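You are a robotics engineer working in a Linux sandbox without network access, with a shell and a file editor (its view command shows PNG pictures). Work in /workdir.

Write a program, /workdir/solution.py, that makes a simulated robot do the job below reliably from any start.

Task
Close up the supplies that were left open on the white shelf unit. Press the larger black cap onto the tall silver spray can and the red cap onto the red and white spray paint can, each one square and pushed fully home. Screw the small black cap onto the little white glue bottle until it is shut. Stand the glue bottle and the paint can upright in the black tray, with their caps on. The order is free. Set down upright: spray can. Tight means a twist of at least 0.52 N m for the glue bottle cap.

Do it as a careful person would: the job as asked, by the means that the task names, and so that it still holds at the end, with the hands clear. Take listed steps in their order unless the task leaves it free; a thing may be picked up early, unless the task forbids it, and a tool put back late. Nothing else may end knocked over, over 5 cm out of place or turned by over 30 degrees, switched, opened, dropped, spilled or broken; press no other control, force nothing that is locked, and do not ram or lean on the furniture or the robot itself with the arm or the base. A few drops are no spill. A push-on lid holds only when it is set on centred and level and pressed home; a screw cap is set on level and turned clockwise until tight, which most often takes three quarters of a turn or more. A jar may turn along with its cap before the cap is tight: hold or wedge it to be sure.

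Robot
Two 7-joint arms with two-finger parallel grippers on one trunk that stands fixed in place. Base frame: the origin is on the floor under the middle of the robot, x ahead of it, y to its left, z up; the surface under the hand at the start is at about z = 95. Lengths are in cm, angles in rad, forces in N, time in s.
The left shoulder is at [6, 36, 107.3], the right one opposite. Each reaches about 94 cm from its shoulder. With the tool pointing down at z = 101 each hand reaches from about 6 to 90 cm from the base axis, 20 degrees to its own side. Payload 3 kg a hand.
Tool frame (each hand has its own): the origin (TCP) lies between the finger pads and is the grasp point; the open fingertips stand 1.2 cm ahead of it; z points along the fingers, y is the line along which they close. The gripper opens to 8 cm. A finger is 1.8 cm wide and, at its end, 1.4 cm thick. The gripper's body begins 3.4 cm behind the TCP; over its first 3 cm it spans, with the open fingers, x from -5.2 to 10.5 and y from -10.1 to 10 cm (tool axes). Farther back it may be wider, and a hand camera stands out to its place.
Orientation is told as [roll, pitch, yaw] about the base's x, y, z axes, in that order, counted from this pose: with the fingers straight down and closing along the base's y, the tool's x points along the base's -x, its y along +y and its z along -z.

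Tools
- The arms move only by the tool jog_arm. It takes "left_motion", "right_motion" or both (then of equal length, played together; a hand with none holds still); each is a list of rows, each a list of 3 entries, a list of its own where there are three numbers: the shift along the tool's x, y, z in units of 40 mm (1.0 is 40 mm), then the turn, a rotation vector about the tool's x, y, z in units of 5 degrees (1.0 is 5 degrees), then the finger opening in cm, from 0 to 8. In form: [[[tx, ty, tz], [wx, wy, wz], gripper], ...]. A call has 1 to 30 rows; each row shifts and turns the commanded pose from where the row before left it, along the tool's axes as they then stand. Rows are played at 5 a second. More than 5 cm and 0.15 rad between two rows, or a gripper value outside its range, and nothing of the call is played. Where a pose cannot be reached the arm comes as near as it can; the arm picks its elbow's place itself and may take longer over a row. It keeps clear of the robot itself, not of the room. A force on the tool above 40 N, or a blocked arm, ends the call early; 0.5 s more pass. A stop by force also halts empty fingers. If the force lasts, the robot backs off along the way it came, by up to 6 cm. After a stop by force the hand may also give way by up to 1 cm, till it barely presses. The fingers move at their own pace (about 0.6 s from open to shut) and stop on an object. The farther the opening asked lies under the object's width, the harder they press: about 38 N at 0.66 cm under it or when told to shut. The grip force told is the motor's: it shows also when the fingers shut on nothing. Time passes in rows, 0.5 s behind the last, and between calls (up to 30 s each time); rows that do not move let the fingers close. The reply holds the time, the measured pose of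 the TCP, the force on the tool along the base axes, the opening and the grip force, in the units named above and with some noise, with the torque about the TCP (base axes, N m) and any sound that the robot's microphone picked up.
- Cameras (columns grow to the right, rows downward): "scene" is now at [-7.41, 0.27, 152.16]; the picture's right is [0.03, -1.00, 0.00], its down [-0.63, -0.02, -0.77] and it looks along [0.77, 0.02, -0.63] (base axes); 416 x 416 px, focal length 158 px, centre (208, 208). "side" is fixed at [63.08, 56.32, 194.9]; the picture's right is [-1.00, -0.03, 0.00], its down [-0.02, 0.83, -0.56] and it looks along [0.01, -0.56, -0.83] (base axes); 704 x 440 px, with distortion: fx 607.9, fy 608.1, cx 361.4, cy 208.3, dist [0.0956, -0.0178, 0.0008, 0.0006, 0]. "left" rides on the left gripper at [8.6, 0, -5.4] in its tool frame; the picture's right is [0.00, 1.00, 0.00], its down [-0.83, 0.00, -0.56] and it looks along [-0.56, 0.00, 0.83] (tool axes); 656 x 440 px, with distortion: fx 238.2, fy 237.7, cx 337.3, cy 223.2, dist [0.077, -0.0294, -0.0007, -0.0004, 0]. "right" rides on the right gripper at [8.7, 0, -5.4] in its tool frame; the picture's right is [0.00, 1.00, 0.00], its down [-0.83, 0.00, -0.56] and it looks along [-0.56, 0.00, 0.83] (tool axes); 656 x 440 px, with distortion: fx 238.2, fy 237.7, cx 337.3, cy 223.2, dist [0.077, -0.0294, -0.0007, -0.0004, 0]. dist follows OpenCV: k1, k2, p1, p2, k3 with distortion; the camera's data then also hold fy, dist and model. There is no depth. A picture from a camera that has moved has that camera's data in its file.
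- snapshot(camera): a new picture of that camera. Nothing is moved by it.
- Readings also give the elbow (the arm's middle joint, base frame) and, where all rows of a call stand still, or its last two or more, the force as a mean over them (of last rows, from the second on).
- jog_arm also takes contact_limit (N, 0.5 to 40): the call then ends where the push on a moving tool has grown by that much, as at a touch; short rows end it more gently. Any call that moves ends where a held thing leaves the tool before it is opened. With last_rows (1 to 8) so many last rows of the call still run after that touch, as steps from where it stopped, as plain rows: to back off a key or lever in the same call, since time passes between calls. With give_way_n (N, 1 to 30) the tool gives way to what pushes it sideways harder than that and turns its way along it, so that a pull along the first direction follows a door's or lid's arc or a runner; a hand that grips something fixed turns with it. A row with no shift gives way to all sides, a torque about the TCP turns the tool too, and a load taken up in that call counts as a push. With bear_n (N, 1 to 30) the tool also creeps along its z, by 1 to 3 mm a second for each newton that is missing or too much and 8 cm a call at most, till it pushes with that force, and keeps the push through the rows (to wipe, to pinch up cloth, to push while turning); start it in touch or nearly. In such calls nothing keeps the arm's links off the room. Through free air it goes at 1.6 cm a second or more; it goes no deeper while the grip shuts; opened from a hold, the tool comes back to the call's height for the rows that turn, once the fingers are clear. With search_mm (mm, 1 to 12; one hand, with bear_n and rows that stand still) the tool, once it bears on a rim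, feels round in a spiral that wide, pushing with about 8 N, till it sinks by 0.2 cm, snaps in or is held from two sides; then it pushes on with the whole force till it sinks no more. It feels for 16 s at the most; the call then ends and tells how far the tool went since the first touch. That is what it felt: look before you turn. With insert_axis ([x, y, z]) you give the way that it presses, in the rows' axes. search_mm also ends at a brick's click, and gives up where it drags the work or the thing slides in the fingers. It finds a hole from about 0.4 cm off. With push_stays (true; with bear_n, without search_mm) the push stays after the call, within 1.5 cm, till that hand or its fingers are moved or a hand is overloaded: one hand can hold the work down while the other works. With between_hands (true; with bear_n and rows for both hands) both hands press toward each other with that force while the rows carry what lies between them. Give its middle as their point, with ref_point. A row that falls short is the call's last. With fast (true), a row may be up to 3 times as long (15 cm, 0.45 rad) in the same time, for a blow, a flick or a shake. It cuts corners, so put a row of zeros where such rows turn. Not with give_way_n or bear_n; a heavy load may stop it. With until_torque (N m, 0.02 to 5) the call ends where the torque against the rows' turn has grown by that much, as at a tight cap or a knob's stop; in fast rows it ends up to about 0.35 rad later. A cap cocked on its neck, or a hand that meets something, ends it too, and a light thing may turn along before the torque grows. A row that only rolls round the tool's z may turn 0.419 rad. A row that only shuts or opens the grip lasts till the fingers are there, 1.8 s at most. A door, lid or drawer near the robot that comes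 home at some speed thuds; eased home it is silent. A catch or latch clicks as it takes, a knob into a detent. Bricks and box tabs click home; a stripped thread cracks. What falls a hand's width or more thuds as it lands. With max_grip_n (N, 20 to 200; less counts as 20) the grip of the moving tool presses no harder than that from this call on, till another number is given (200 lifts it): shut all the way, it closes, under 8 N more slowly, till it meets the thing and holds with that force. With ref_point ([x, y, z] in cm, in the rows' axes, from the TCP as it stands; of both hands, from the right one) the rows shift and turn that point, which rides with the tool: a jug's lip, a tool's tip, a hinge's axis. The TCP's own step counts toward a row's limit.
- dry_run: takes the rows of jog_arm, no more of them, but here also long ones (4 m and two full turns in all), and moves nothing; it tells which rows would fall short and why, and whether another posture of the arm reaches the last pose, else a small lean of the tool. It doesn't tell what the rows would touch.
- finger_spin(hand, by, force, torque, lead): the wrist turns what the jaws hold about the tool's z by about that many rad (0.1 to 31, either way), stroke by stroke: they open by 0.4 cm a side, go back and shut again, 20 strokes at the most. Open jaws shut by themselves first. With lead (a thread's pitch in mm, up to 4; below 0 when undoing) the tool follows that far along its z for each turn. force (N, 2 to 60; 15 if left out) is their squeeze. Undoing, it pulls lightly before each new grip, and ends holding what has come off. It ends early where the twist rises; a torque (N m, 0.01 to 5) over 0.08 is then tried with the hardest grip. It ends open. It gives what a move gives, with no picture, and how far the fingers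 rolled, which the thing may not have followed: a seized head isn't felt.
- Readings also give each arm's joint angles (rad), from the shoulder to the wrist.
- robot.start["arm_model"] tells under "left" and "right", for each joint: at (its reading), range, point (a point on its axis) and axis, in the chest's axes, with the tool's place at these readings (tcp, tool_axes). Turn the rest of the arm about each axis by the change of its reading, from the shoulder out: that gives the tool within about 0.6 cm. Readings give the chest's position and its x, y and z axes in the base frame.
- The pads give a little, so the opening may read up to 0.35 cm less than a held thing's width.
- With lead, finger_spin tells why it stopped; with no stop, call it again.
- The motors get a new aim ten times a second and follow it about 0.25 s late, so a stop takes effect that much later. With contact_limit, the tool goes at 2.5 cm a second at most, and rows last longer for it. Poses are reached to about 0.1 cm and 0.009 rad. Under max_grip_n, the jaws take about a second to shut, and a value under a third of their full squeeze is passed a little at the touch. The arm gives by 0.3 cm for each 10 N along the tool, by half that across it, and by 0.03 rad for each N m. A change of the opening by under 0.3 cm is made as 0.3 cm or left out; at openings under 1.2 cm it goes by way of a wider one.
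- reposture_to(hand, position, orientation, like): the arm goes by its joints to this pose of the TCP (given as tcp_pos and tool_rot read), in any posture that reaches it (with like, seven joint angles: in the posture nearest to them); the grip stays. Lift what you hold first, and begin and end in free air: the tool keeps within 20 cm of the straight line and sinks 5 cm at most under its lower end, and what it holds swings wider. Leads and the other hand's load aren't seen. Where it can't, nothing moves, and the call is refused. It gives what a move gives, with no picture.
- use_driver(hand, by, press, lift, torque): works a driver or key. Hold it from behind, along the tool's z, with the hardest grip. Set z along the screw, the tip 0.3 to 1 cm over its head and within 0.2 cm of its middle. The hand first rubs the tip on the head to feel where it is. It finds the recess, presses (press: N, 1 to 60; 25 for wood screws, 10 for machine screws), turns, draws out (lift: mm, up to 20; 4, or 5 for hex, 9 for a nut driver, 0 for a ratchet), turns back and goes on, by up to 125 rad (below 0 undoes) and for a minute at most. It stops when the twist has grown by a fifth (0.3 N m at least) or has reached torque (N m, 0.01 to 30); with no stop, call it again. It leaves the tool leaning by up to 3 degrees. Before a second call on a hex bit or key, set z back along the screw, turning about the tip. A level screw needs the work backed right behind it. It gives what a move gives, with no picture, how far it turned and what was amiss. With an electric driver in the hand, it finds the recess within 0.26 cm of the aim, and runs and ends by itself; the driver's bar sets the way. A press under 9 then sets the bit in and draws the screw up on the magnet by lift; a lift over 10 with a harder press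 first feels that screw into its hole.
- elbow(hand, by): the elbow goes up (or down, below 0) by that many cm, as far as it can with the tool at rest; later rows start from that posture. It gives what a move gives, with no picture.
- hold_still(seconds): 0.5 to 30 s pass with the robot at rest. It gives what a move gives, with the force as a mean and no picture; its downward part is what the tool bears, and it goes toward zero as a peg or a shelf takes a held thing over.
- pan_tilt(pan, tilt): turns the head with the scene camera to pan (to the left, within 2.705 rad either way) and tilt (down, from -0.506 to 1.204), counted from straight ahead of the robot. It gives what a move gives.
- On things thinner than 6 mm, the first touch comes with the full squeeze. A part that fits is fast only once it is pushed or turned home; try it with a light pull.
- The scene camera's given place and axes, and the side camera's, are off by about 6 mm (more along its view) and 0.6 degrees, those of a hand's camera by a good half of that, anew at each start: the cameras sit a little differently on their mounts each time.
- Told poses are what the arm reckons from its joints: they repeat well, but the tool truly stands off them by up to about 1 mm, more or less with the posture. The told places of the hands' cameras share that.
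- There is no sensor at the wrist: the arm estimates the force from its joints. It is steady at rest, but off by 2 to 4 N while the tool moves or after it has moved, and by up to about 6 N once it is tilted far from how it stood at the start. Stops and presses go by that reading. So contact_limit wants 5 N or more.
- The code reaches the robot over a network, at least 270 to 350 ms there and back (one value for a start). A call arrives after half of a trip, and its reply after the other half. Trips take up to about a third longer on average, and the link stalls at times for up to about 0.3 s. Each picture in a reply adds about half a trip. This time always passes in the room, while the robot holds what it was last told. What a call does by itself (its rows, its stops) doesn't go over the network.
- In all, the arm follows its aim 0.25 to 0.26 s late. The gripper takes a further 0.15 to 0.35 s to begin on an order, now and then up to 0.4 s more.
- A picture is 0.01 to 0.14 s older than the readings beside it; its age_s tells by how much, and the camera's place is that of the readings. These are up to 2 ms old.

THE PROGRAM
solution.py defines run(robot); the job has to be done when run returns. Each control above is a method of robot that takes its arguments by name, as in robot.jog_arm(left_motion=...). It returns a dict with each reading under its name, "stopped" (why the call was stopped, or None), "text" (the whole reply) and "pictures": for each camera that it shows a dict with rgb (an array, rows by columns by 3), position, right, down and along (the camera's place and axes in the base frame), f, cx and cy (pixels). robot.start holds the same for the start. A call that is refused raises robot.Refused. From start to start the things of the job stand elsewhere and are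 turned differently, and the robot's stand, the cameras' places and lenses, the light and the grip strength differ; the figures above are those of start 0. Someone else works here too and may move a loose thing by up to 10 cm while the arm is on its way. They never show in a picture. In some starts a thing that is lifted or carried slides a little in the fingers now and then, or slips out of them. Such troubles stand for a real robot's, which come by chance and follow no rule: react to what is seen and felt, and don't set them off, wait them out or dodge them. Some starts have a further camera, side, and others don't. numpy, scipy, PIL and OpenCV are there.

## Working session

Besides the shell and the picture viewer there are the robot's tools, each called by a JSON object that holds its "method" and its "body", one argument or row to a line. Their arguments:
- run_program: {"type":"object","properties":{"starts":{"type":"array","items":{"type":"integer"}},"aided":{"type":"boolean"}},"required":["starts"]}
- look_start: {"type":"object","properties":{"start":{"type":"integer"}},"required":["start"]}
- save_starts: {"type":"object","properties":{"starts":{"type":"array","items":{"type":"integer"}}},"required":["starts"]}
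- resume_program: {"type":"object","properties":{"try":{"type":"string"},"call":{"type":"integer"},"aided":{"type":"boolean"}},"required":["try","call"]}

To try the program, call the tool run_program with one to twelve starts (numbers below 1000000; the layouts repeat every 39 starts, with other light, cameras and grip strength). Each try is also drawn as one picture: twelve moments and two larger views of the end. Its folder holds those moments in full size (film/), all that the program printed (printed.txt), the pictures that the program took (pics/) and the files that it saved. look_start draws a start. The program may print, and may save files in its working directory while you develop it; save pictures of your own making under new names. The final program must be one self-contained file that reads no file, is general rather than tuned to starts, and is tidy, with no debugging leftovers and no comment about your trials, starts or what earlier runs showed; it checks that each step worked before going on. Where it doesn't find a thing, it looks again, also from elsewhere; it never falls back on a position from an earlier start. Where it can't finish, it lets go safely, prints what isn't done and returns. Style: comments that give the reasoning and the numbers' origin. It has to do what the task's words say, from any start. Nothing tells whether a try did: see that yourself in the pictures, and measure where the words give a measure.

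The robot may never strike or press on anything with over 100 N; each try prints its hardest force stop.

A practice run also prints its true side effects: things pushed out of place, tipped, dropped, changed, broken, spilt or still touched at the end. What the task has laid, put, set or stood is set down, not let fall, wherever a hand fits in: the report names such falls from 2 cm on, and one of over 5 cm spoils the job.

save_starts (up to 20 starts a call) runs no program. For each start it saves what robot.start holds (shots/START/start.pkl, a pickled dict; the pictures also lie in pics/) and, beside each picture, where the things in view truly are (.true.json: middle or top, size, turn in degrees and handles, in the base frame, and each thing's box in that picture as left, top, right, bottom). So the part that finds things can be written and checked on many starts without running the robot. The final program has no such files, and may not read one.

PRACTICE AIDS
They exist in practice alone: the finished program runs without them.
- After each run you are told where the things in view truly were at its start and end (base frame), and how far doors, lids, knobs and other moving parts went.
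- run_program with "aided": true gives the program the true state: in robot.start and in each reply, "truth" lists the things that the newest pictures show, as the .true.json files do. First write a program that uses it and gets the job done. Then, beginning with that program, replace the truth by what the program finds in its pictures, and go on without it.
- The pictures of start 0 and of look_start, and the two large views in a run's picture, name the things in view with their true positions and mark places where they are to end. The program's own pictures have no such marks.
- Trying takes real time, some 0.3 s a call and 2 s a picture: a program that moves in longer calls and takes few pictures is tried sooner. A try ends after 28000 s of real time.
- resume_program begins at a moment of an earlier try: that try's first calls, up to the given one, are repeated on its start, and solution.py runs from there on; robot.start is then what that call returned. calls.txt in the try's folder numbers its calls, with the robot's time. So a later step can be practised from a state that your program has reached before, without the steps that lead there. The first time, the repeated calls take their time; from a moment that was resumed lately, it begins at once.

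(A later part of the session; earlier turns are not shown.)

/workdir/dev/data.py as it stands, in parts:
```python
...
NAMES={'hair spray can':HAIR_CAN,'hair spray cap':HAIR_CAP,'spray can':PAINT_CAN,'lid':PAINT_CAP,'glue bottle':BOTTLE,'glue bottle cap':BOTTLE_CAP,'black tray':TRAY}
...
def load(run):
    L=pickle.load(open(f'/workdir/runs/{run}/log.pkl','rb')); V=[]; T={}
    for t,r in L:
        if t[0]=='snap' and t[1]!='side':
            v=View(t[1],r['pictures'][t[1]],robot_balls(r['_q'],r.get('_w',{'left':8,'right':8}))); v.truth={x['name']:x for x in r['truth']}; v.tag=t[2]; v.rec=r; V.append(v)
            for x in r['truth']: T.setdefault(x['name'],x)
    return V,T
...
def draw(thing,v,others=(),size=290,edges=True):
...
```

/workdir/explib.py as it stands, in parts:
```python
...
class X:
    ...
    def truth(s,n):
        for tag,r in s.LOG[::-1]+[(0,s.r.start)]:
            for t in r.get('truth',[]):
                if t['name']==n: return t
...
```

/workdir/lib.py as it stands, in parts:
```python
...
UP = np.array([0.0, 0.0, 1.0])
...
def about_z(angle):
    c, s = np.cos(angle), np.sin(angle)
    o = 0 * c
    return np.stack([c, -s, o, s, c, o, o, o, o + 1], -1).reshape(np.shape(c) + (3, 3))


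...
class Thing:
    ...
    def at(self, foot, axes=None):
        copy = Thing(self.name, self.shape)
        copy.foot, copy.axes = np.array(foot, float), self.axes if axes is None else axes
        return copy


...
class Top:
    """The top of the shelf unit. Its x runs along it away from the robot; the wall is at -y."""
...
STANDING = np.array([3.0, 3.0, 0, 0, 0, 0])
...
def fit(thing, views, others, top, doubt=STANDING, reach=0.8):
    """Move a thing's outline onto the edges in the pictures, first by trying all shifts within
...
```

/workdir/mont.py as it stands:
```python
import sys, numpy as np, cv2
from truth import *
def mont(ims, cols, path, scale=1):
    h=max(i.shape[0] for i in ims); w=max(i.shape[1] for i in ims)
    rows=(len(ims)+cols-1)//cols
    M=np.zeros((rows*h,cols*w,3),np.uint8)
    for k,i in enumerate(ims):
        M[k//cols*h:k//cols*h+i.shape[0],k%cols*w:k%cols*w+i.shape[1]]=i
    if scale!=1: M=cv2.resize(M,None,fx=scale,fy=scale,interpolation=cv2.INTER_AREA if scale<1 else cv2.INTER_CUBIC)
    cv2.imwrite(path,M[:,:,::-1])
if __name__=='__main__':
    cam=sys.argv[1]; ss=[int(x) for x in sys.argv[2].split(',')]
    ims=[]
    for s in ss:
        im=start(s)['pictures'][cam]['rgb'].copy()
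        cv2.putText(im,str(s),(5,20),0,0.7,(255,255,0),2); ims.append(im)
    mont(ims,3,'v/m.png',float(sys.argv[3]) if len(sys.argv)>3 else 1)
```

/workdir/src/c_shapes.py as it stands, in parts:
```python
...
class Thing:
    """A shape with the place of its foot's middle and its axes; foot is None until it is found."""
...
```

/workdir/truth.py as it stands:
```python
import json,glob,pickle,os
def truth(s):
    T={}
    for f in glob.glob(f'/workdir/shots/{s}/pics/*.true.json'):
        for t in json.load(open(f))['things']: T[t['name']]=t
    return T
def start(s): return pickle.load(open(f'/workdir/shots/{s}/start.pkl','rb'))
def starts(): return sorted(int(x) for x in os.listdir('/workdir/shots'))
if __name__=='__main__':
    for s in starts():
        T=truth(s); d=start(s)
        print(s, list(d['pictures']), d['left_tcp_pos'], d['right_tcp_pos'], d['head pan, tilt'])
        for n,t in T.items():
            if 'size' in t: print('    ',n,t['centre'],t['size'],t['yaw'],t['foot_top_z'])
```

View /workdir/v/m.png

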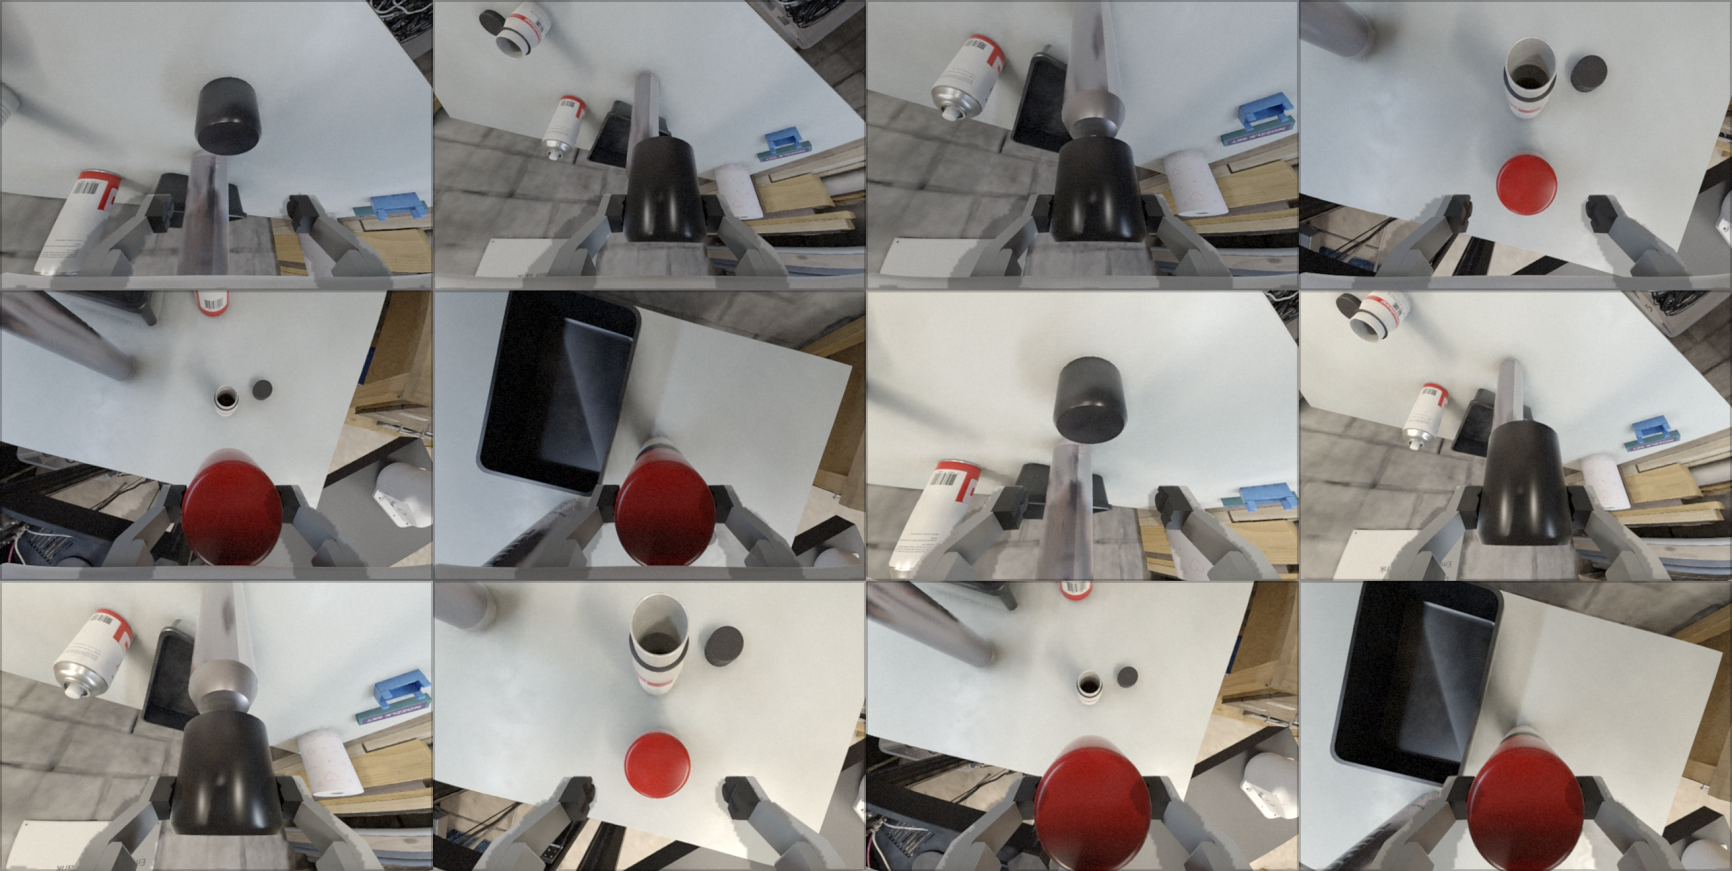

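```bash
cd /workdir && cat > dev/t9.py <<'E'
from data import *
from mont import mont
ims=[]; tb=json.load(open('/workdir/dev/tables.json'))['0']; top=Top.__new__(Top); top.middle=np.array(tb[:2]+[95]); top.axes=about_z(np.radians(tb[2]))
HELD=np.array([.3,.3,.3,.04,.04,0])
for run in ('009_start0','009_start39','009_start78','009_start117'):
    V,T=load(run)
    for cap,can,vs in (('hair spray cap','hair spray can',V[:8]),('lid','spray can',V[8:])):
        for v in vs:
            p,R=v.rec['_pose']['left']; out=f"{run[9:]} {v.tag:7s} w{v.rec['_w']['left']}"
            if v.tag in('at','shut'): continue
            th=[]
            if cap in v.truth:
                t=v.truth[cap]; s=NAMES[cap]; true=np.array(t['centre'])-UP*s.height/2
                f=fit(Thing(cap,s).at(true+[.15,-.15,0]),[v],[],top,STANDING if v.tag=='pre' else HELD*(3 if v.tag=='done' else 1),0.4); th=[f]
                out+=f" cap {((f.foot+f.axes[:,2]*s.height/2-t['centre'])*10).round(1)} tilt {np.degrees(f.axes[:2,2]).round(1)}/{t['tilt']} m{f.match:.2f} z{true[2]:.1f}"
                if run in('009_start39','009_start78') and v.tag in('held','over2','done'): ims.append(draw(f,v))
            if can in v.truth and v.tag in('held','near','over','over2','done'):
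                t=v.truth[can]; s=NAMES[can]; true=np.r_[t['centre'][:2],95]
                f=fit(Thing(can,s).at(true+[.15,-.15,0]),[v],th,top,STANDING,0.4); out+=f" | can {((f.foot-true)*10)[:2].round(1)} m{f.match:.2f} s{f.shown:.2f}"
                if run in('009_start39','009_start78') and v.tag in('near','over'): ims.append(draw(f,v,th))
            print(out)
mont(ims,6,'v/m.png')
E
python3 dev/t9.py
```

```text
0 pre     w8.0 cap [4.3 1.4 0. ] tilt [0. 0.]/0 m0.43 z95.0
0 held    w4.96 cap [-1.7 -1.7 -0.8] tilt [0.5 0.9]/0 m0.32 z125.0 | can [6.2 3.2] m0.50 s0.37
0 over    w5.7 cap [-3.5  1.5  0.9] tilt [-1.7  1.1]/0 m0.33 z124.4 | can [6.8 2.1] m0.35 s0.75
0 over2   w5.73 cap [1.8 2.  0.4] tilt [-2.1  0.1]/0 m0.43 z122.2 | can [6.1 2.2] m0.33 s0.53
0 pressed w5.73 cap [-1.8  0.2 -1. ] tilt [ 2.9 -1.2]/1 m0.37 z119.7
0 done    w8.0 cap [-1.1  2.5 -0.2] tilt [-2.  -1.1]/0 m0.47 z119.7 | can [7.2 2.3] m0.38 s0.42
0 pre     w8.0 cap [-0.6 -2.5  0. ] tilt [0. 0.]/0 m0.34 z95.0
0 held    w5.92 cap [-1.4 -1.2 -0.3] tilt [-0.6  0.4]/0 m0.25 z115.0 | can [ 0.8 -5.2] m0.00 s0.26
0 near    w5.92 cap [-0.7 -1.7 -0.6] tilt [-1.2  0.3]/0 m0.27 z114.1 | can [-2.8 -5.5] m0.37 s1.00
0 over    w5.92 cap [ 2.6 -0.5  0.1] tilt [1.2 0.4]/0 m0.30 z114.1 | can [-6.1 -2.6] m0.37 s0.51
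0 over2   w6.53 cap [-3.3 -4.5 -0.4] tilt [-1.6  1. ]/0 m0.46 z111.1 | can [-5.9 -3. ] m0.39 s0.57
0 pressed w6.53 cap [ 0.7 -3.   0.3] tilt [-0.  -0.2]/0 m0.33 z109.7
0 done    w8.0 cap [-4.4 -3.4 -8.2] tilt [1.5 0.1]/0 m0.89 z109.7 | can [-3. -1.] m0.06 s0.13
39 pre     w8.01 cap [-2.1  2.   0. ] tilt [0. 0.]/0 m0.80 z95.0
39 held    w4.89 cap [-2.8 -1.9  0.6] tilt [ 0.2 -0.8]/0 m0.45 z125.0 | can [1.3 0.3] m0.55 s0.37
39 over    w5.69 cap [-2.6  2.4  1.1] tilt [-0.2 -0.2]/0 m0.58 z124.5 | can [-2.4  2.1] m0.30 s0.75
39 over2   w5.72 cap [-3.   2.3  0.7] tilt [ 0.1 -0.3]/0 m0.58 z122.2 | can [-2.8  2.1] m0.41 s0.52
39 pressed w5.72 cap [-3.7  3.1  0.7] tilt [-0.   0.1]/1 m0.52 z119.7
39 done    w8.01 cap [-1.7  2.1  0.2] tilt [-0.5  1. ]/0 m0.61 z119.7 | can [-2.3  2.2] m0.48 s0.47
39 pre     w8.01 cap [-0.3 -0.4  0. ] tilt [0. 0.]/0 m0.46 z95.0
39 held    w5.9 cap [-0.7 -1.7  0.1] tilt [-0.6  0.3]/0 m0.49 z115.0 | can [ 2.8 -1.3] m0.55 s0.26
39 near    w5.9 cap [-1.  -1.7  0.6] tilt [-0.7  0.3]/0 m0.51 z114.1 | can [ 1.1 -2.1] m0.70 s1.00
39 over    w5.9 cap [-0.9 -1.2  0.3] tilt [-0.6  0.2]/0 m0.49 z114.2 | can [-1.1 -1.2] m0.43 s0.63
39 over2   w6.53 cap [ 1.4 -2.9  2.1] tilt [ 0. -0.]/0 m0.54 z111.2 | can [-0.7 -1.2] m0.36 s0.60
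39 pressed w6.53 cap [ 1.9 -2.3  0.1] tilt [-0.6  0.5]/1 m0.46 z109.7
39 done    w8.01 cap [ 1.  -1.6  3.6] tilt [ 1.1 -0.1]/0 m0.89 z109.7 | can [ 1.5 -1.5] m0.00 s0.00
78 pre     w8.0 cap [-2.2  0.   0. ] tilt [0. 0.]/0 m0.42 z95.0
78 held    w4.87 cap [ 5.   1.3 -0.2] tilt [-0.3  0.8]/0 m0.21 z125.0 | can [-4.2  0.9] m0.54 s0.39
78 over    w5.7 cap [-4.6  2.  -0.2] tilt [0.  0.2]/0 m0.28 z124.4 | can [-3.4  0.4] m0.24 s0.74
78 over2   w5.74 cap [-5.5  1.8  0.3] tilt [-0.2 -0.4]/0 m0.30 z122.2 | can [ 3.1 -3.7] m0.27 s0.50
78 pressed w5.7 cap [-5.3  2.2 -0.6] tilt [ 1.5 -1.3]/0 m0.32 z120.8
78 done    w8.0 cap [-4.8  2.1  3.2] tilt [ 0.4 -0.2]/0 m0.64 z120.8 | can [ 2.4 -0.6] m0.37 s0.46
78 pre     w8.0 cap [-3.5  0.7  0. ] tilt [0. 0.]/0 m0.48 z95.0
78 held    w5.98 cap [-3.9 -0.7 -0.6] tilt [-1.3  0.3]/0 m0.38 z114.9 | can [ 2.2 -3. ] m0.58 s0.25
78 near    w5.98 cap [-4.8 -0.1 -1.5] tilt [-1.4  0.3]/0 m0.39 z114.2 | can [-1.2 -1.6] m0.78 s1.00
78 over    w5.98 cap [-4.3 -0.9 -1.8] tilt [-1.5  0.5]/0 m0.42 z114.2 | can [-4.   0.4] m0.36 s0.64
78 over2   w6.54 cap [-1.8 -1.6  0.4] tilt [0.  0.2]/0 m0.41 z111.2 | can [-3. -0.] m0.30 s0.53
78 pressed w6.48 cap [-1.6 -1.9  0.3] tilt [-0.4  0.2]/0 m0.43 z109.7
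78 done    w7.97 cap [-0.1 -0.   3.2] tilt [-4.7 -3.8]/0 m0.58 z109.7 | can [-2.9 -4. ] m0.05 s0.08
117 pre     w7.99 cap [2.3 0.1 0. ] tilt [0. 0.]/0 m0.72 z95.0
117 held    w4.98 cap [4.3 3.  0.7] tilt [0.8 0.4]/0 m0.48 z125.0 | can [3.8 0.2] m0.58 s0.39
117 over    w5.71 cap [0.5 0.8 0.8] tilt [ 0.8 -0.1]/0 m0.52 z124.5 | can [2.  0.7] m0.31 s0.77
117 over2   w5.74 cap [-0.6  1.1  0.6] tilt [-0.5 -0.1]/0 m0.33 z122.2 | can [2.1 0.5] m0.35 s0.55
117 pressed w5.74 cap [0.6 0.5 0.6] tilt [-1.3 -0.1]/0 m0.56 z119.7
117 done    w7.99 cap [ 2.4 -0.1  1.1] tilt [0.3 0.1]/0 m0.64 z119.7 | can [2.9 0.7] m0.52 s0.49
117 pre     w7.99 cap [-2.7  0.7  0. ] tilt [0. 0.]/0 m0.67 z95.0
117 held    w5.87 cap [-1.5  2.8 -1. ] tilt [-1.5  0.8]/0 m0.31 z114.9 | can [ 8.4 -5.8] m0.00 s0.22
117 near    w5.87 cap [-0.4  2.6  1. ] tilt [-0.5  0.9]/0 m0.33 z114.1 | can [-3.8  1.5] m0.50 s1.00
117 over    w5.87 cap [-3.4  2.  -2.2] tilt [-3.4  0.7]/0 m0.35 z114.1 | can [-4.7  1.3] m0.44 s0.62
117 over2   w6.5 cap [-2.1  0.5  1.1] tilt [-1.3  0.5]/0 m0.60 z111.1 | can [-4.5  1.1] m0.34 s0.49
117 pressed w6.5 cap [-3.1  0.2  0.7] tilt [-0.7  0.6]/0 m0.62 z109.7
117 done    w7.99 cap [-3.3  0.8 -0.3] tilt [ 1.  -0.2]/0 m0.89 z109.7 | can [-1.7  2.8] m0.05 s0.11
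```

View /workdir/v/m.png

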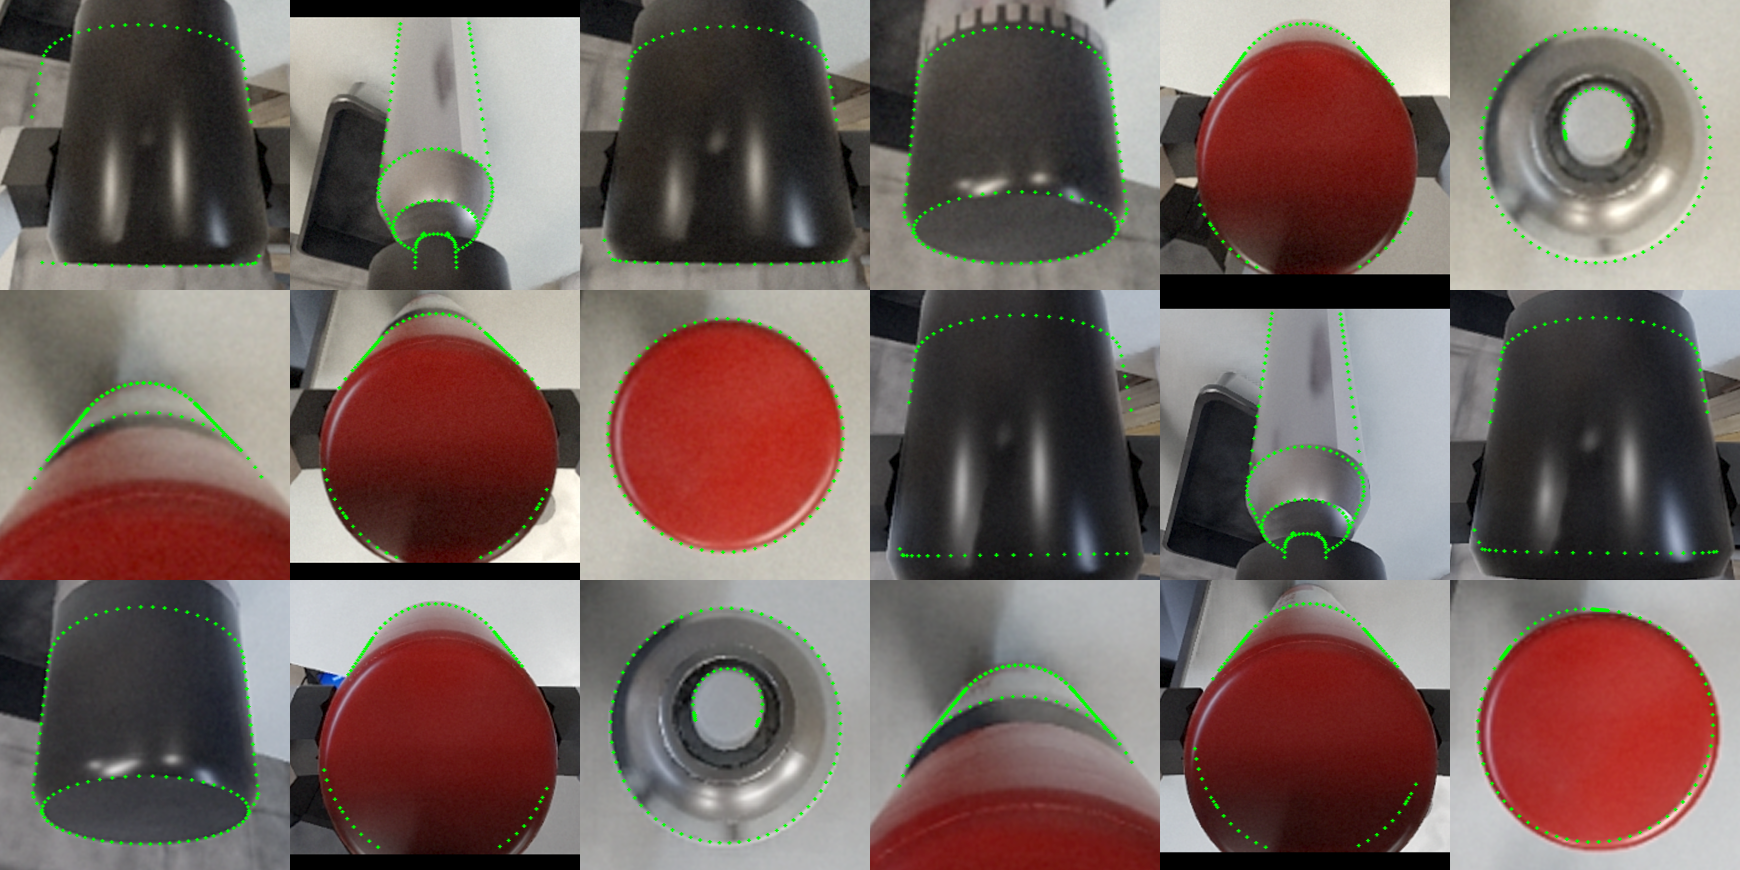

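```bash
cd /workdir && sed -n '/^def exp/,$p' runs/008_start0/solution.py; cut -c1-230 runs/008_start0/printed.txt | grep -v "like err" | head -70
```

```text
def exp(x):
    L,Rr='left','right'
    x.g[Rr]=0
    x.move(L,d=[-3,12,0])
    R=tool(-90,90)
    p=np.array([55.05,-4.85,120.7])
    x.rep(L,[50,20,135],tool(-90,60))
    x.rep(L,p+[0,12,0],R); x.snap(L,'pre'); x.snap('side')
    x.move(L,p,step=1.5); x.snap(L,'at'); x.snap(Rr,'at')
    x.move(L,g=0,max_grip_n=200); x.snap(L,'shut'); x.show(Rr,x.st); tr(x,'glue bottle cap','glue bottle')
    x.move(Rr,g=0,max_grip_n=200)
    x.move(Rr,g=5.5); x.move(Rr,None,tool(90,0)); x.move(Rr,g=0)
    for k in range(30):
        p,R=x.cmd[Rr]
        r=quiet(x,x.move,Rr,None,R@Rz(0.1),still=2)
        print('        L',r[L+'_torque'],r[L+'_ft_force'],'roll',r[Rr+'_tool_rot'][2])
        if k%3==0: tr(x,'glue bottle cap','glue bottle')
    x.snap(Rr,'end')
jog t=252.2 left p=[ 45.49  18.17 140.81] e=[ 0.01 -0.13  0.08] [ 0.002 -0.     0.001] F=[0.2, -1.3, 0.6] T=[0.22, 0.36, -0.33] w=7.97,0.1 q=[0.46, -0.74, -0.16, 2.24, 0.7, 0.9, -0.98]  
rep t=254.1 left p=[ 50.06  20.01 135.06] e=[0.06 0.01 0.06] [-0.    -0.002  0.003] F=[-0.4, -1.2, 2.6] T=[0.36, 0.27, -0.26] w=7.97,0.1 q=[0.08, -0.36, -0.1, 1.99, 1.01, 1.55, -1.63]  
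solution.py:110: UserWarning: Gimbal lock detected. Setting third angle to zero since it is not possible to uniquely determine all angles.
  x.rep(L,p+[0,12,0],R); x.snap(L,'pre'); x.snap('side')
rep t=256.2 left p=[ 55.07   7.15 120.72] e=[0.02 0.   0.02] [ 0. -0. -0.] F=[-0.4, -3.7, 1.4] T=[0.47, 0.23, -0.36] w=7.97,0.0 q=[-0.42, -0.1, 0.6, 2.22, 1.71, 1.46, -2.15]  
jog t=259.5 left p=[ 55.08  -4.84 120.67] e=[ 0.03  0.01 -0.03] [-0.002  0.002  0.001] F=[-1.7, -2.4, 2.0] T=[0.65, 0.21, -0.12] w=7.97,0.0 q=[-0.26, 0.04, 0.73, 2.08, 1.8, 1.16, -2.17]  
jog t=262.5 left p=[ 55.06  -4.82 120.65] e=[ 0.01  0.03 -0.05] [-0.002  0.003 -0.006] F=[-1.4, -1.9, 2.2] T=[0.7, 0.33, -0.11] w=3.94,31.3 q=[-0.26, 0.04, 0.73, 2.09, 1.8, 1.16, -2.16]  
 t=262.5 right p=[ 55.24  -4.79 128.34] e=[ 0.02  0.01 -0.04] [ 0.002 -0.002 -0.006] F=[-0.4, -0.9, -0.6] T=[0.06, -0.29, -0.07] w=3.65,38.6 q=[0.47, 0.13, 0.1, 1.35, -0.02, 1.68, 0.05]  
   TRUE glue bottle [55.1, -4.9, 122.7] 1 139.0 [117.3, 128.1]  
   TRUE glue bottle cap [55.2, -4.8, 127.7] 2 110.0 [126.8, 128.6]  
jog t=264.4 right p=[ 55.24  -4.79 128.34] e=[ 0.02  0.01 -0.04] [ 0.001 -0.    -0.006] F=[-0.6, -0.8, -0.6] T=[0.04, -0.28, -0.06] w=3.65,38.1 q=[0.47, 0.13, 0.1, 1.35, -0.02, 1.68, 0.05]  
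jog t=265.6 right p=[ 55.25  -4.8  128.34] e=[ 0.03  0.   -0.04] [ 0.001 -0.    -0.006] F=[0.5, 0.0, 0.2] T=[0.0, -0.01, -0.06] w=5.54,0.2 q=[0.47, 0.13, 0.1, 1.35, -0.02, 1.68, 0.05]  
jog t=268.2 right p=[ 55.18  -4.75 128.36] e=[-0.04  0.05 -0.02] [ 0.002 -0.003 -0.007] F=[0.5, -0.8, -0.5] T=[0.0, -0.02, -0.08] w=5.54,0.0 q=[0.42, 0.12, 0.16, 1.38, -0.02, 1.65, -1.0]  
jog t=270.1 right p=[ 55.18  -4.8  128.28] e=[-0.04  0.   -0.1 ] [-0.    -0.002 -0.003] F=[0.3, -0.8, -0.9] T=[-0.11, 0.15, -0.05] w=3.65,38.1 q=[0.42, 0.12, 0.16, 1.38, -0.02, 1.65, -1.0]  
   z [55.17, -4.8, 128.27] F [-0.87, -0.47, 0.39] T [0.0, -0.08, -0.06] w 3.65  
        L [0.47, 0.17, -0.2] [-1.4, -2.1, 1.5] roll 1.475
   TRUE glue bottle [55.1, -4.9, 122.7] 1 138.0 [117.3, 128.1]  
   TRUE glue bottle cap [55.2, -4.8, 127.7] 1 105.0 [126.8, 128.5]  
   z [55.17, -4.81, 128.27] F [0.21, 0.04, 0.33] T [-0.06, -0.03, -0.05] w 3.65  
        L [0.45, 0.18, -0.22] [-1.4, -2.2, 1.4] roll 1.375
   z [55.17, -4.81, 128.26] F [0.1, -1.32, 1.53] T [-0.03, 0.04, 0.0] w 3.65  
        L [0.43, 0.18, -0.21] [-1.5, -2.2, 1.4] roll 1.276
   z [55.21, -4.82, 128.26] F [-0.55, -0.63, 0.38] T [-0.26, -0.16, -0.12] w 3.65  
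        L [0.64, 0.3, -0.38] [0.1, -0.8, 1.9] roll 1.176
   TRUE glue bottle [55.1, -4.9, 122.7] 1 138.0 [117.3, 128.1]  
   TRUE glue bottle cap [55.2, -4.8, 127.7] 1 87.0 [126.8, 128.5]  
   z [55.2, -4.83, 128.26] F [-1.47, -1.05, -0.79] T [0.11, -0.12, -0.04] w 3.65  
        L [0.62, 0.17, -0.41] [0.3, -1.4, 1.6] roll 1.073
   z [55.22, -4.81, 128.27] F [-1.6, -1.71, 0.74] T [-0.04, -0.24, 0.05] w 3.65  
        L [0.57, 0.3, -0.34] [0.1, -1.9, 1.8] roll 0.976
   z [55.2, -4.83, 128.25] F [-0.78, -0.98, 0.65] T [-0.23, -0.29, 0.01] w 3.65  
        L [0.64, 0.27, -0.45] [0.2, -1.4, 2.4] roll 0.876
   TRUE glue bottle [55.1, -4.9, 122.7] 1 138.0 [117.3, 128.1]  
   TRUE glue bottle cap [55.2, -4.8, 127.7] 1 70.0 [126.8, 128.5]  
   z [55.21, -4.85, 128.27] F [-0.55, -1.16, 0.03] T [-0.07, -0.3, 0.02] w 3.65  
        L [0.7, 0.36, -0.48] [0.7, -2.2, 2.8] roll 0.777
   z [55.22, -4.81, 128.24] F [-0.08, -0.73, -0.26] T [-0.26, -0.24, -0.06] w 3.65  
        L [0.74, 0.36, -0.41] [0.2, -1.8, 2.8] roll 0.677
   z [55.19, -4.85, 128.26] F [-0.61, -1.53, 0.46] T [-0.37, -0.45, -0.18] w 3.65  
        L [0.85, 0.34, -0.37] [-1.5, -1.1, 3.7] roll 0.574
   TRUE glue bottle [55.1, -4.8, 122.7] 1 138.0 [117.3, 128.1]  
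   TRUE glue bottle cap [55.2, -4.8, 127.7] 1 53.0 [126.8, 128.5]  
   z [55.24, -4.83, 128.25] F [0.03, -1.97, 0.63] T [-0.44, -0.24, -0.04] w 3.65  
        L [0.73, 0.43, -0.35] [0.0, -1.0, 3.0] roll 0.475
   z [55.23, -4.84, 128.23] F [-0.37, -2.08, 0.57] T [-0.41, -0.25, 0.04] w 3.65  
        L [0.74, 0.45, -0.4] [0.0, -0.7, 3.7] roll 0.375
   z [55.24, -4.84, 128.25] F [-0.44, -3.36, 0.66] T [-0.19, -0.06, 0.04] w 3.65  
        L [0.69, 0.37, -0.36] [0.5, -0.3, 4.2] roll 0.276
   TRUE glue bottle [55.1, -4.8, 122.7] 1 138.0 [117.3, 128.1]  
   TRUE glue bottle cap [55.2, -4.8, 127.6] 1 36.0 [126.8, 128.5]  
   z [55.2, -4.87, 128.25] F [0.2, -2.69, 0.76] T [-0.33, 0.0, -0.08] w 3.65  
        L [0.67, 0.32, -0.4] [0.3, 0.0, 4.9] roll 0.176
   z [55.21, -4.84, 128.22] F [-0.63, -2.89, 1.05] T [-0.56, -0.06, 0.14] w 3.65  
        L [0.79, 0.32, -0.55] [0.7, -0.6, 4.5] roll 0.084
   z [55.19, -4.84, 128.22] F [-1.15, -2.44, 0.09] T [-0.43, -0.2, 0.25] w 3.65  
        L [0.91, 0.23, -0.76] [0.9, 0.3, 4.8] roll -0.014
   TRUE glue bottle [55.1, -4.8, 122.7] 0 136.0 [117.3, 128.1]  
   TRUE glue bottle cap [55.1, -4.8, 127.6] 1 20.0 [126.8, 128.4]  
   z [55.23, -4.81, 128.25] F [-1.3, -2.38, 0.66] T [-0.18, -0.15, 0.35] w 3.65  
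        L [0.68, 0.3, -0.84] [0.8, 0.5, 3.9] roll -0.11
   z [55.24, -4.79, 128.29] F [1.9, -1.52, 0.95] T [-0.09, -0.11, 0.48] w 3.65  
        L [0.55, 0.11, -0.91] [-1.2, 0.5, 3.4] roll -0.211
   z [55.18, -4.84, 128.29] F [0.85, -2.47, 0.3] T [-0.16, -0.05, 0.51] w 3.65  
        L [0.5, 0.05, -1.05] [-0.4, 0.6, 4.1] roll -0.309
   TRUE glue bottle [55.0, -4.8, 122.7] 1 133.0 [117.3, 128.1]  
   TRUE glue bottle cap [55.0, -4.8, 127.6] 0 7.0 [126.8, 128.4]  
   z [55.22, -4.75, 128.3] F [0.85, -1.98, 0.28] T [0.02, -0.03, 0.62] w 3.65  
        L [0.46, 0.15, -1.1] [-0.3, -1.3, 3.7] roll -0.401
   z [55.22, -4.8, 128.3] F [-0.04, -1.06, -0.36] T [-0.27, -0.05, 0.55] w 3.65  
        L [0.52, 0.13, -0.97] [0.3, -0.7, 3.5] roll -0.508
```

```bash
cd /workdir && sed -n '/^def exp/,$p' runs/009_start78/solution.py; cut -c1-200 runs/009_start78/printed.txt | grep -v "like err" | head -50
```

```text
def exp(x):
    n=int(open('/tmp/ctr').read()); open('/tmp/ctr','w').write(str(n+1))
    off=np.array([[0.2,0,0],[0,0.3,0],[-0.35,0,0],[0,-0.5,0]][n%4]); print('OFFSET',off)
    L,Rr='left','right'
    A=np.array
    x.rep(Rr,[35,-40,135],tool(0,0))
    R=tool(-15,25)
    x.rep(L,[55,25,130],R)
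    x.move(L,[62.4,22.8,105]); x.snap(L,'pre'); c=x.truth('hair spray cap')['centre']; print(c)
    x.move(L,[c[0],c[1],98.0],step=1); x.snap(L,'at')
    x.move(L,g=0,max_grip_n=20); x.snap(L,'shut')
    x.move(L,d=[-3,1,30],still=3); x.snap(L,'held')
    x.move(L,[72.5,17.5,127.5]); x.snap(L,'over'); tr(x,'hair spray cap','hair spray can')
    x.move(L,A([72.5,17.5,125.2])+off,step=1,still=3); x.snap(L,'over2'); tr(x,'hair spray cap','hair spray can')
    press(x,L,('hair spray cap','hair spray can','hair spray button'),4); x.snap(L,'pressed')
    p=x.pose(L)[0]; x.move(L,[x.cmd[L][0][0],x.cmd[L][0][1],p[2]]); x.move(L,g=8); x.move(L,d=[-3,1,5]); x.snap(L,'done'); tr(x,'hair spray cap','hair spray can')
    x.move(L,d=[-15,0,0])
    R=tool(-30,30,True)
    x.rep(L,[47.5,7.9,125],R)
    x.move(L,[47.5,7.9,106],R); x.snap(L,'pre'); c=x.truth('lid')['centre']; print(c)
    x.move(L,[c[0],c[1],98.8],step=1); x.snap(L,'at')
    x.move(L,g=0,max_grip_n=20); x.snap(L,'shut')
    x.move(L,d=[0,0,20],still=3); x.snap(L,'held')
    x.move(L,[68,-1,118]); x.snap(L,'near')
    x.move(L,[74.4,-4.8,118]); x.snap(L,'over'); tr(x,'lid','spray can')
    x.move(L,A([74.4,-4.8,115])+off,step=1,still=3); x.snap(L,'over2'); tr(x,'lid','spray can')
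    press(x,L,('lid','spray can'),5); x.snap(L,'pressed')
    p=x.pose(L)[0]; x.move(L,[x.cmd[L][0][0],x.cmd[L][0][1],p[2]],still=2); x.move(L,g=0,max_grip_n=30)
    for k in range(3): r=quiet(x,x.move,L,d=[0,0,0.5],still=3)
    tr(x,'lid','spray can')
    x.move(L,d=[0,0,-1.5],step=0.5); x.move(L,g=8); x.move(L,d=[-2,1,8]); x.snap(L,'done')
OFFSET [0.2 0.  0. ]
rep t=1.9 right p=[ 34.96 -40.02 135.  ] e=[-0.04 -0.02  0.  ] [-0.004  0.    -0.003] F=[0.4, 0.8, -0.8] T=[-0.07, 0.21, 0.08] w=8.0,0.0 q=[-0.12, -0.7, -0.01, 1.98, -0.0, 1.86, -0.13]  
rep t=4.2 left p=[ 55.01  25.04 129.95] e=[ 0.01  0.04 -0.05] [0.    0.001 0.   ] F=[0.4, -0.7, -2.2] T=[0.17, 0.0, 0.13] w=8.0,0.1 q=[0.25, -0.42, -0.03, 2.06, 0.0, 1.06, -0.04]  
jog t=7.0 left p=[ 62.44  22.83 104.96] e=[ 0.04  0.03 -0.04] [ 0.    -0.001  0.   ] F=[-0.1, -1.9, -0.9] T=[0.37, 0.09, 0.07] w=8.0,0.0 q=[0.25, -0.04, -0.02, 2.33, 0.03, 0.41, -0.06]  
[62.4, 22.8, 97.2]
jog t=9.6 left p=[62.38 22.84 97.98] e=[-0.02  0.04 -0.02] [-0.001 -0.001 -0.002] F=[0.7, -0.4, 0.2] T=[0.17, 0.17, 0.07] w=8.0,0.0 q=[0.25, 0.09, -0.02, 2.39, 0.06, 0.23, -0.08]  
jog t=12.6 left p=[62.39 22.84 97.98] e=[-0.01  0.04 -0.02] [-0.001  0.001 -0.002] F=[0.7, -0.4, 0.2] T=[0.17, 0.2, 0.07] w=4.93,18.0 q=[0.25, 0.09, -0.02, 2.39, 0.06, 0.23, -0.08]  
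jog t=16.6 left p=[ 59.38  23.89 127.94] e=[-0.02  0.09 -0.06] [-0.001  0.001 -0.002] F=[-0.2, -0.3, -0.8] T=[0.24, 0.02, -0.12] w=4.87,18.6 q=[0.23, -0.29, -0.01, 2.0, 0.02, 1.0, -0.05]  
jog t=19.6 left p=[ 72.55  17.58 127.4 ] e=[ 0.05  0.08 -0.1 ] [0.    0.001 0.   ] F=[0.6, -0.7, -3.0] T=[0.2, -0.04, 0.1] w=5.7,20.6 q=[0.25, 0.17, 0.02, 1.48, -0.01, 1.06, 0.01]  
   TRUE hair spray can [72.5, 17.5, 108.1] 0 52.0 [95.0, 121.3]  
   TRUE hair spray cap [72.4, 17.6, 126.6] 0 -46.0 [124.4, 128.9]  
jog t=22.4 left p=[ 72.74  17.53 125.15] e=[ 0.04  0.03 -0.05] [0.    0.001 0.   ] F=[-0.4, -1.7, -1.2] T=[0.37, -0.1, 0.39] w=5.74,22.1 q=[0.25, 0.17, 0.02, 1.53, -0.01, 1.0, 0.02]  
   TRUE hair spray can [72.5, 17.5, 108.1] 0 52.0 [95.0, 121.3]  
   TRUE hair spray cap [72.7, 17.6, 124.4] 0 -46.0 [122.2, 126.6]  
   z [72.75, 17.52, 124.87] F [-0.3, -1.2, -0.4] T [0.33, -0.04, 0.37] w 5.74  
   z [72.75, 17.53, 124.55] F [0.8, -1.1, 1.9] T [0.31, 0.1, 0.33] w 5.74  
   z [72.73, 17.54, 124.27] F [-0.5, -0.3, -0.4] T [0.24, -0.09, 0.28] w 5.74  
   z [72.67, 17.52, 123.93] F [-0.6, -0.9, -0.8] T [0.23, -0.07, 0.25] w 5.7  
   z [72.64, 17.53, 123.9] F [-1.2, -0.8, 3.3] T [0.16, -0.2, 0.25] w 5.7  
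   z [72.65, 17.55, 123.91] F [-0.7, 0.0, 5.5] T [0.09, -0.24, 0.21] w 5.7  
   z [72.65, 17.55, 123.9] F [-1.4, 0.0, 9.8] T [0.09, -0.19, 0.2] w 5.7  
   z [72.56, 17.55, 123.87] F [0.6, 0.3, 14.3] T [0.04, -0.16, 0.15] w 5.7  
   z [72.53, 17.56, 123.86] F [-0.8, 0.5, 18.3] T [0.03, -0.17, 0.16] w 5.7  
   z [72.54, 17.57, 123.76] F [1.6, -0.5, 22.7] T [0.08, -0.1, 0.23] w 5.7 ['heard: snap'] 
   TRUE hair spray can [72.5, 17.6, 108.2] 0 52.0 [95.0, 121.3]  
   TRUE hair spray cap [72.5, 17.6, 123.0] 0 -46.0 [120.8, 125.2]  
jog t=36.9 left p=[ 72.68  17.55 123.76] e=[-0.02  0.05  0.  ] [-0.002  0.     0.   ] F=[0.0, -0.5, 1.8] T=[0.15, -0.07, 0.2] w=5.7,21.2 q=[0.25, 0.16, 0.03, 1.58, -0.01, 0.96, 0.02]  
jog t=38.3 left p=[ 72.68  17.56 123.65] e=[-0.02  0.06 -0.11] [-0.002  0.     0.   ] F=[-0.4, -1.2, 0.8] T=[0.16, -0.03, 0.19] w=8.0,0.1 q=[0.25, 0.16, 0.03, 1.58, -0.01, 0.96, 0.02]  
jog t=39.4 left p=[ 69.68  18.55 128.63] e=[-0.02  0.05 -0.13] [-0.002  0.     0.   ] F=[-0.2, -0.5, -0.8] T=[0.25, 0.09, 0.0] w=8.0,0.0 q=[0.24, 0.07, 0.03, 1.58, -0.01, 1.06, 0.01]  
   TRUE hair spray can [72.5, 17.6, 108.1] 0 52.0 [95.0, 121.3]  
   TRUE hair spray cap [72.5, 17.6, 123.0] 0 -47.0 [120.8, 125.2]  
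jog t=42.1 left p=[ 54.71  18.57 128.57] e=[ 0.01  0.07 -0.19] [-0.003 -0.002 -0.002] F=[0.3, -1.0, 0.8] T=[0.27, 0.14, 0.18] w=8.0,0.0 q=[0.27, -0.38, 0.07, 2.06, -0.01, 1.02, 0.09]  
rep t=47.2 left p=[ 47.45   7.89 124.96] e=[-0.05 -0.01 -0.04] [-0.002  0.001 -0.002] F=[-0.7, 0.0, -0.3] T=[0.14, 0.24, 0.09] w=8.0,0.2 q=[0.65, -0.48, -0.03, 2.28, -0.08, 0.82, -3.02]  
jog t=49.4 left p=[ 47.49   7.9  106.04] e=[-0.01  0.    0.04] [-0.001  0.003 -0.003] F=[0.2, 0.1, -0.2] T=[0.13, 0.05, 0.04] w=8.0,0.1 q=[0.63, -0.3, -0.04, 2.62, -0.14, 0.29, -2.95]  
[47.5, 7.9, 97.6]
jog t=52.2 left p=[47.47  7.91 98.8 ] e=[-0.03  0.01  0.  ] [-0.002  0.001 -0.002] F=[-0.1, -0.8, 0.5] T=[0.23, 0.16, 0.24] w=8.0,0.0 q=[0.56, -0.13, -0.0, 2.68, -0.24, 0.07, -2.87]  
jog t=54.4 left p=[47.48  7.89 98.82] e=[-0.02 -0.01  0.02] [-0.001  0.001 -0.002] F=[-0.5, -1.6, 1.8] T=[0.35, -0.02, 0.28] w=6.04,15.5 q=[0.56, -0.13, -0.0, 2.68, -0.24, 0.07, -2.87]  
jog t=57.6 left p=[ 47.46   7.91 118.74] e=[-0.04  0.01 -0.06] [ 0.     0.001 -0.   ] F=[0.8, -2.1, -1.8] T=[0.26, 0.25, 0.04] w=5.98,18.3 q=[0.64, -0.46, -0.03, 2.42, -0.09, 0.66, -3.0]  
jog t=61.1 left p=[ 67.88  -0.95 118.02] e=[-0.12  0.05  0.02] [ 0.     0.001 -0.   ] F=[0.5, -1.5, -0.3] T=[0.25, 0.15, 0.08] w=5.98,17.5 q=[0.61, 0.22, -0.08, 1.68, 0.02, 0.71, -3.14]  
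jog t=63.1 left p=[ 74.29  -4.71 118.02] e=[-0.11  0.09  0.02] [ 0.     0.001 -0.   ] F=[0.0, 0.1, -0.7] T=[0.15, -0.06, 0.03] w=5.98,18.1 q=[0.59, 0.49, -0.06, 1.28, 0.03, 0.84, -3.14]  
   TRUE spray can [74.4, -4.8, 103.9] 0 125.0 [95.0, 112.9]  
   TRUE lid [74.2, -4.7, 116.8] 0 -45.0 [114.2, 119.4]  
jog t=66.9 left p=[ 74.63  -4.77 115.04] e=[0.03 0.03 0.04] [ 0.    -0.001 -0.   ] F=[0.6, -0.1, -1.1] T=[0.13, 0.09, 0.13] w=6.54,20.5 q=[0.58, 0.51, -0.06, 1.33, 0.03, 0.78, -3.14]  
   TRUE spray can [74.4, -4.8, 103.9] 0 125.0 [95.0, 112.9]  
   TRUE lid [74.6, -4.7, 113.8] 0 -44.0 [111.2, 116.4]  
   z [74.62, -4.74, 114.65] F [0.1, -0.4, -1.7] T [0.24, 0.03, 0.21] w 6.54  
   z [74.6, -4.76, 114.44] F [0.6, -1.0, -0.6] T [0.3, 0.09, 0.17] w 6.54  
   z [74.63, -4.76, 114.13] F [1.0, -0.9, -1.1] T [0.29, 0.17, 0.17] w 6.54  
   z [74.58, -4.75, 113.84] F [-1.7, 0.6, -1.3] T [0.14, -0.1, 0.17] w 6.54  
   z [74.6, -4.76, 113.61] F [0.4, -0.9, 2.2] T [0.21, 0.12, 0.22] w 6.48  
```

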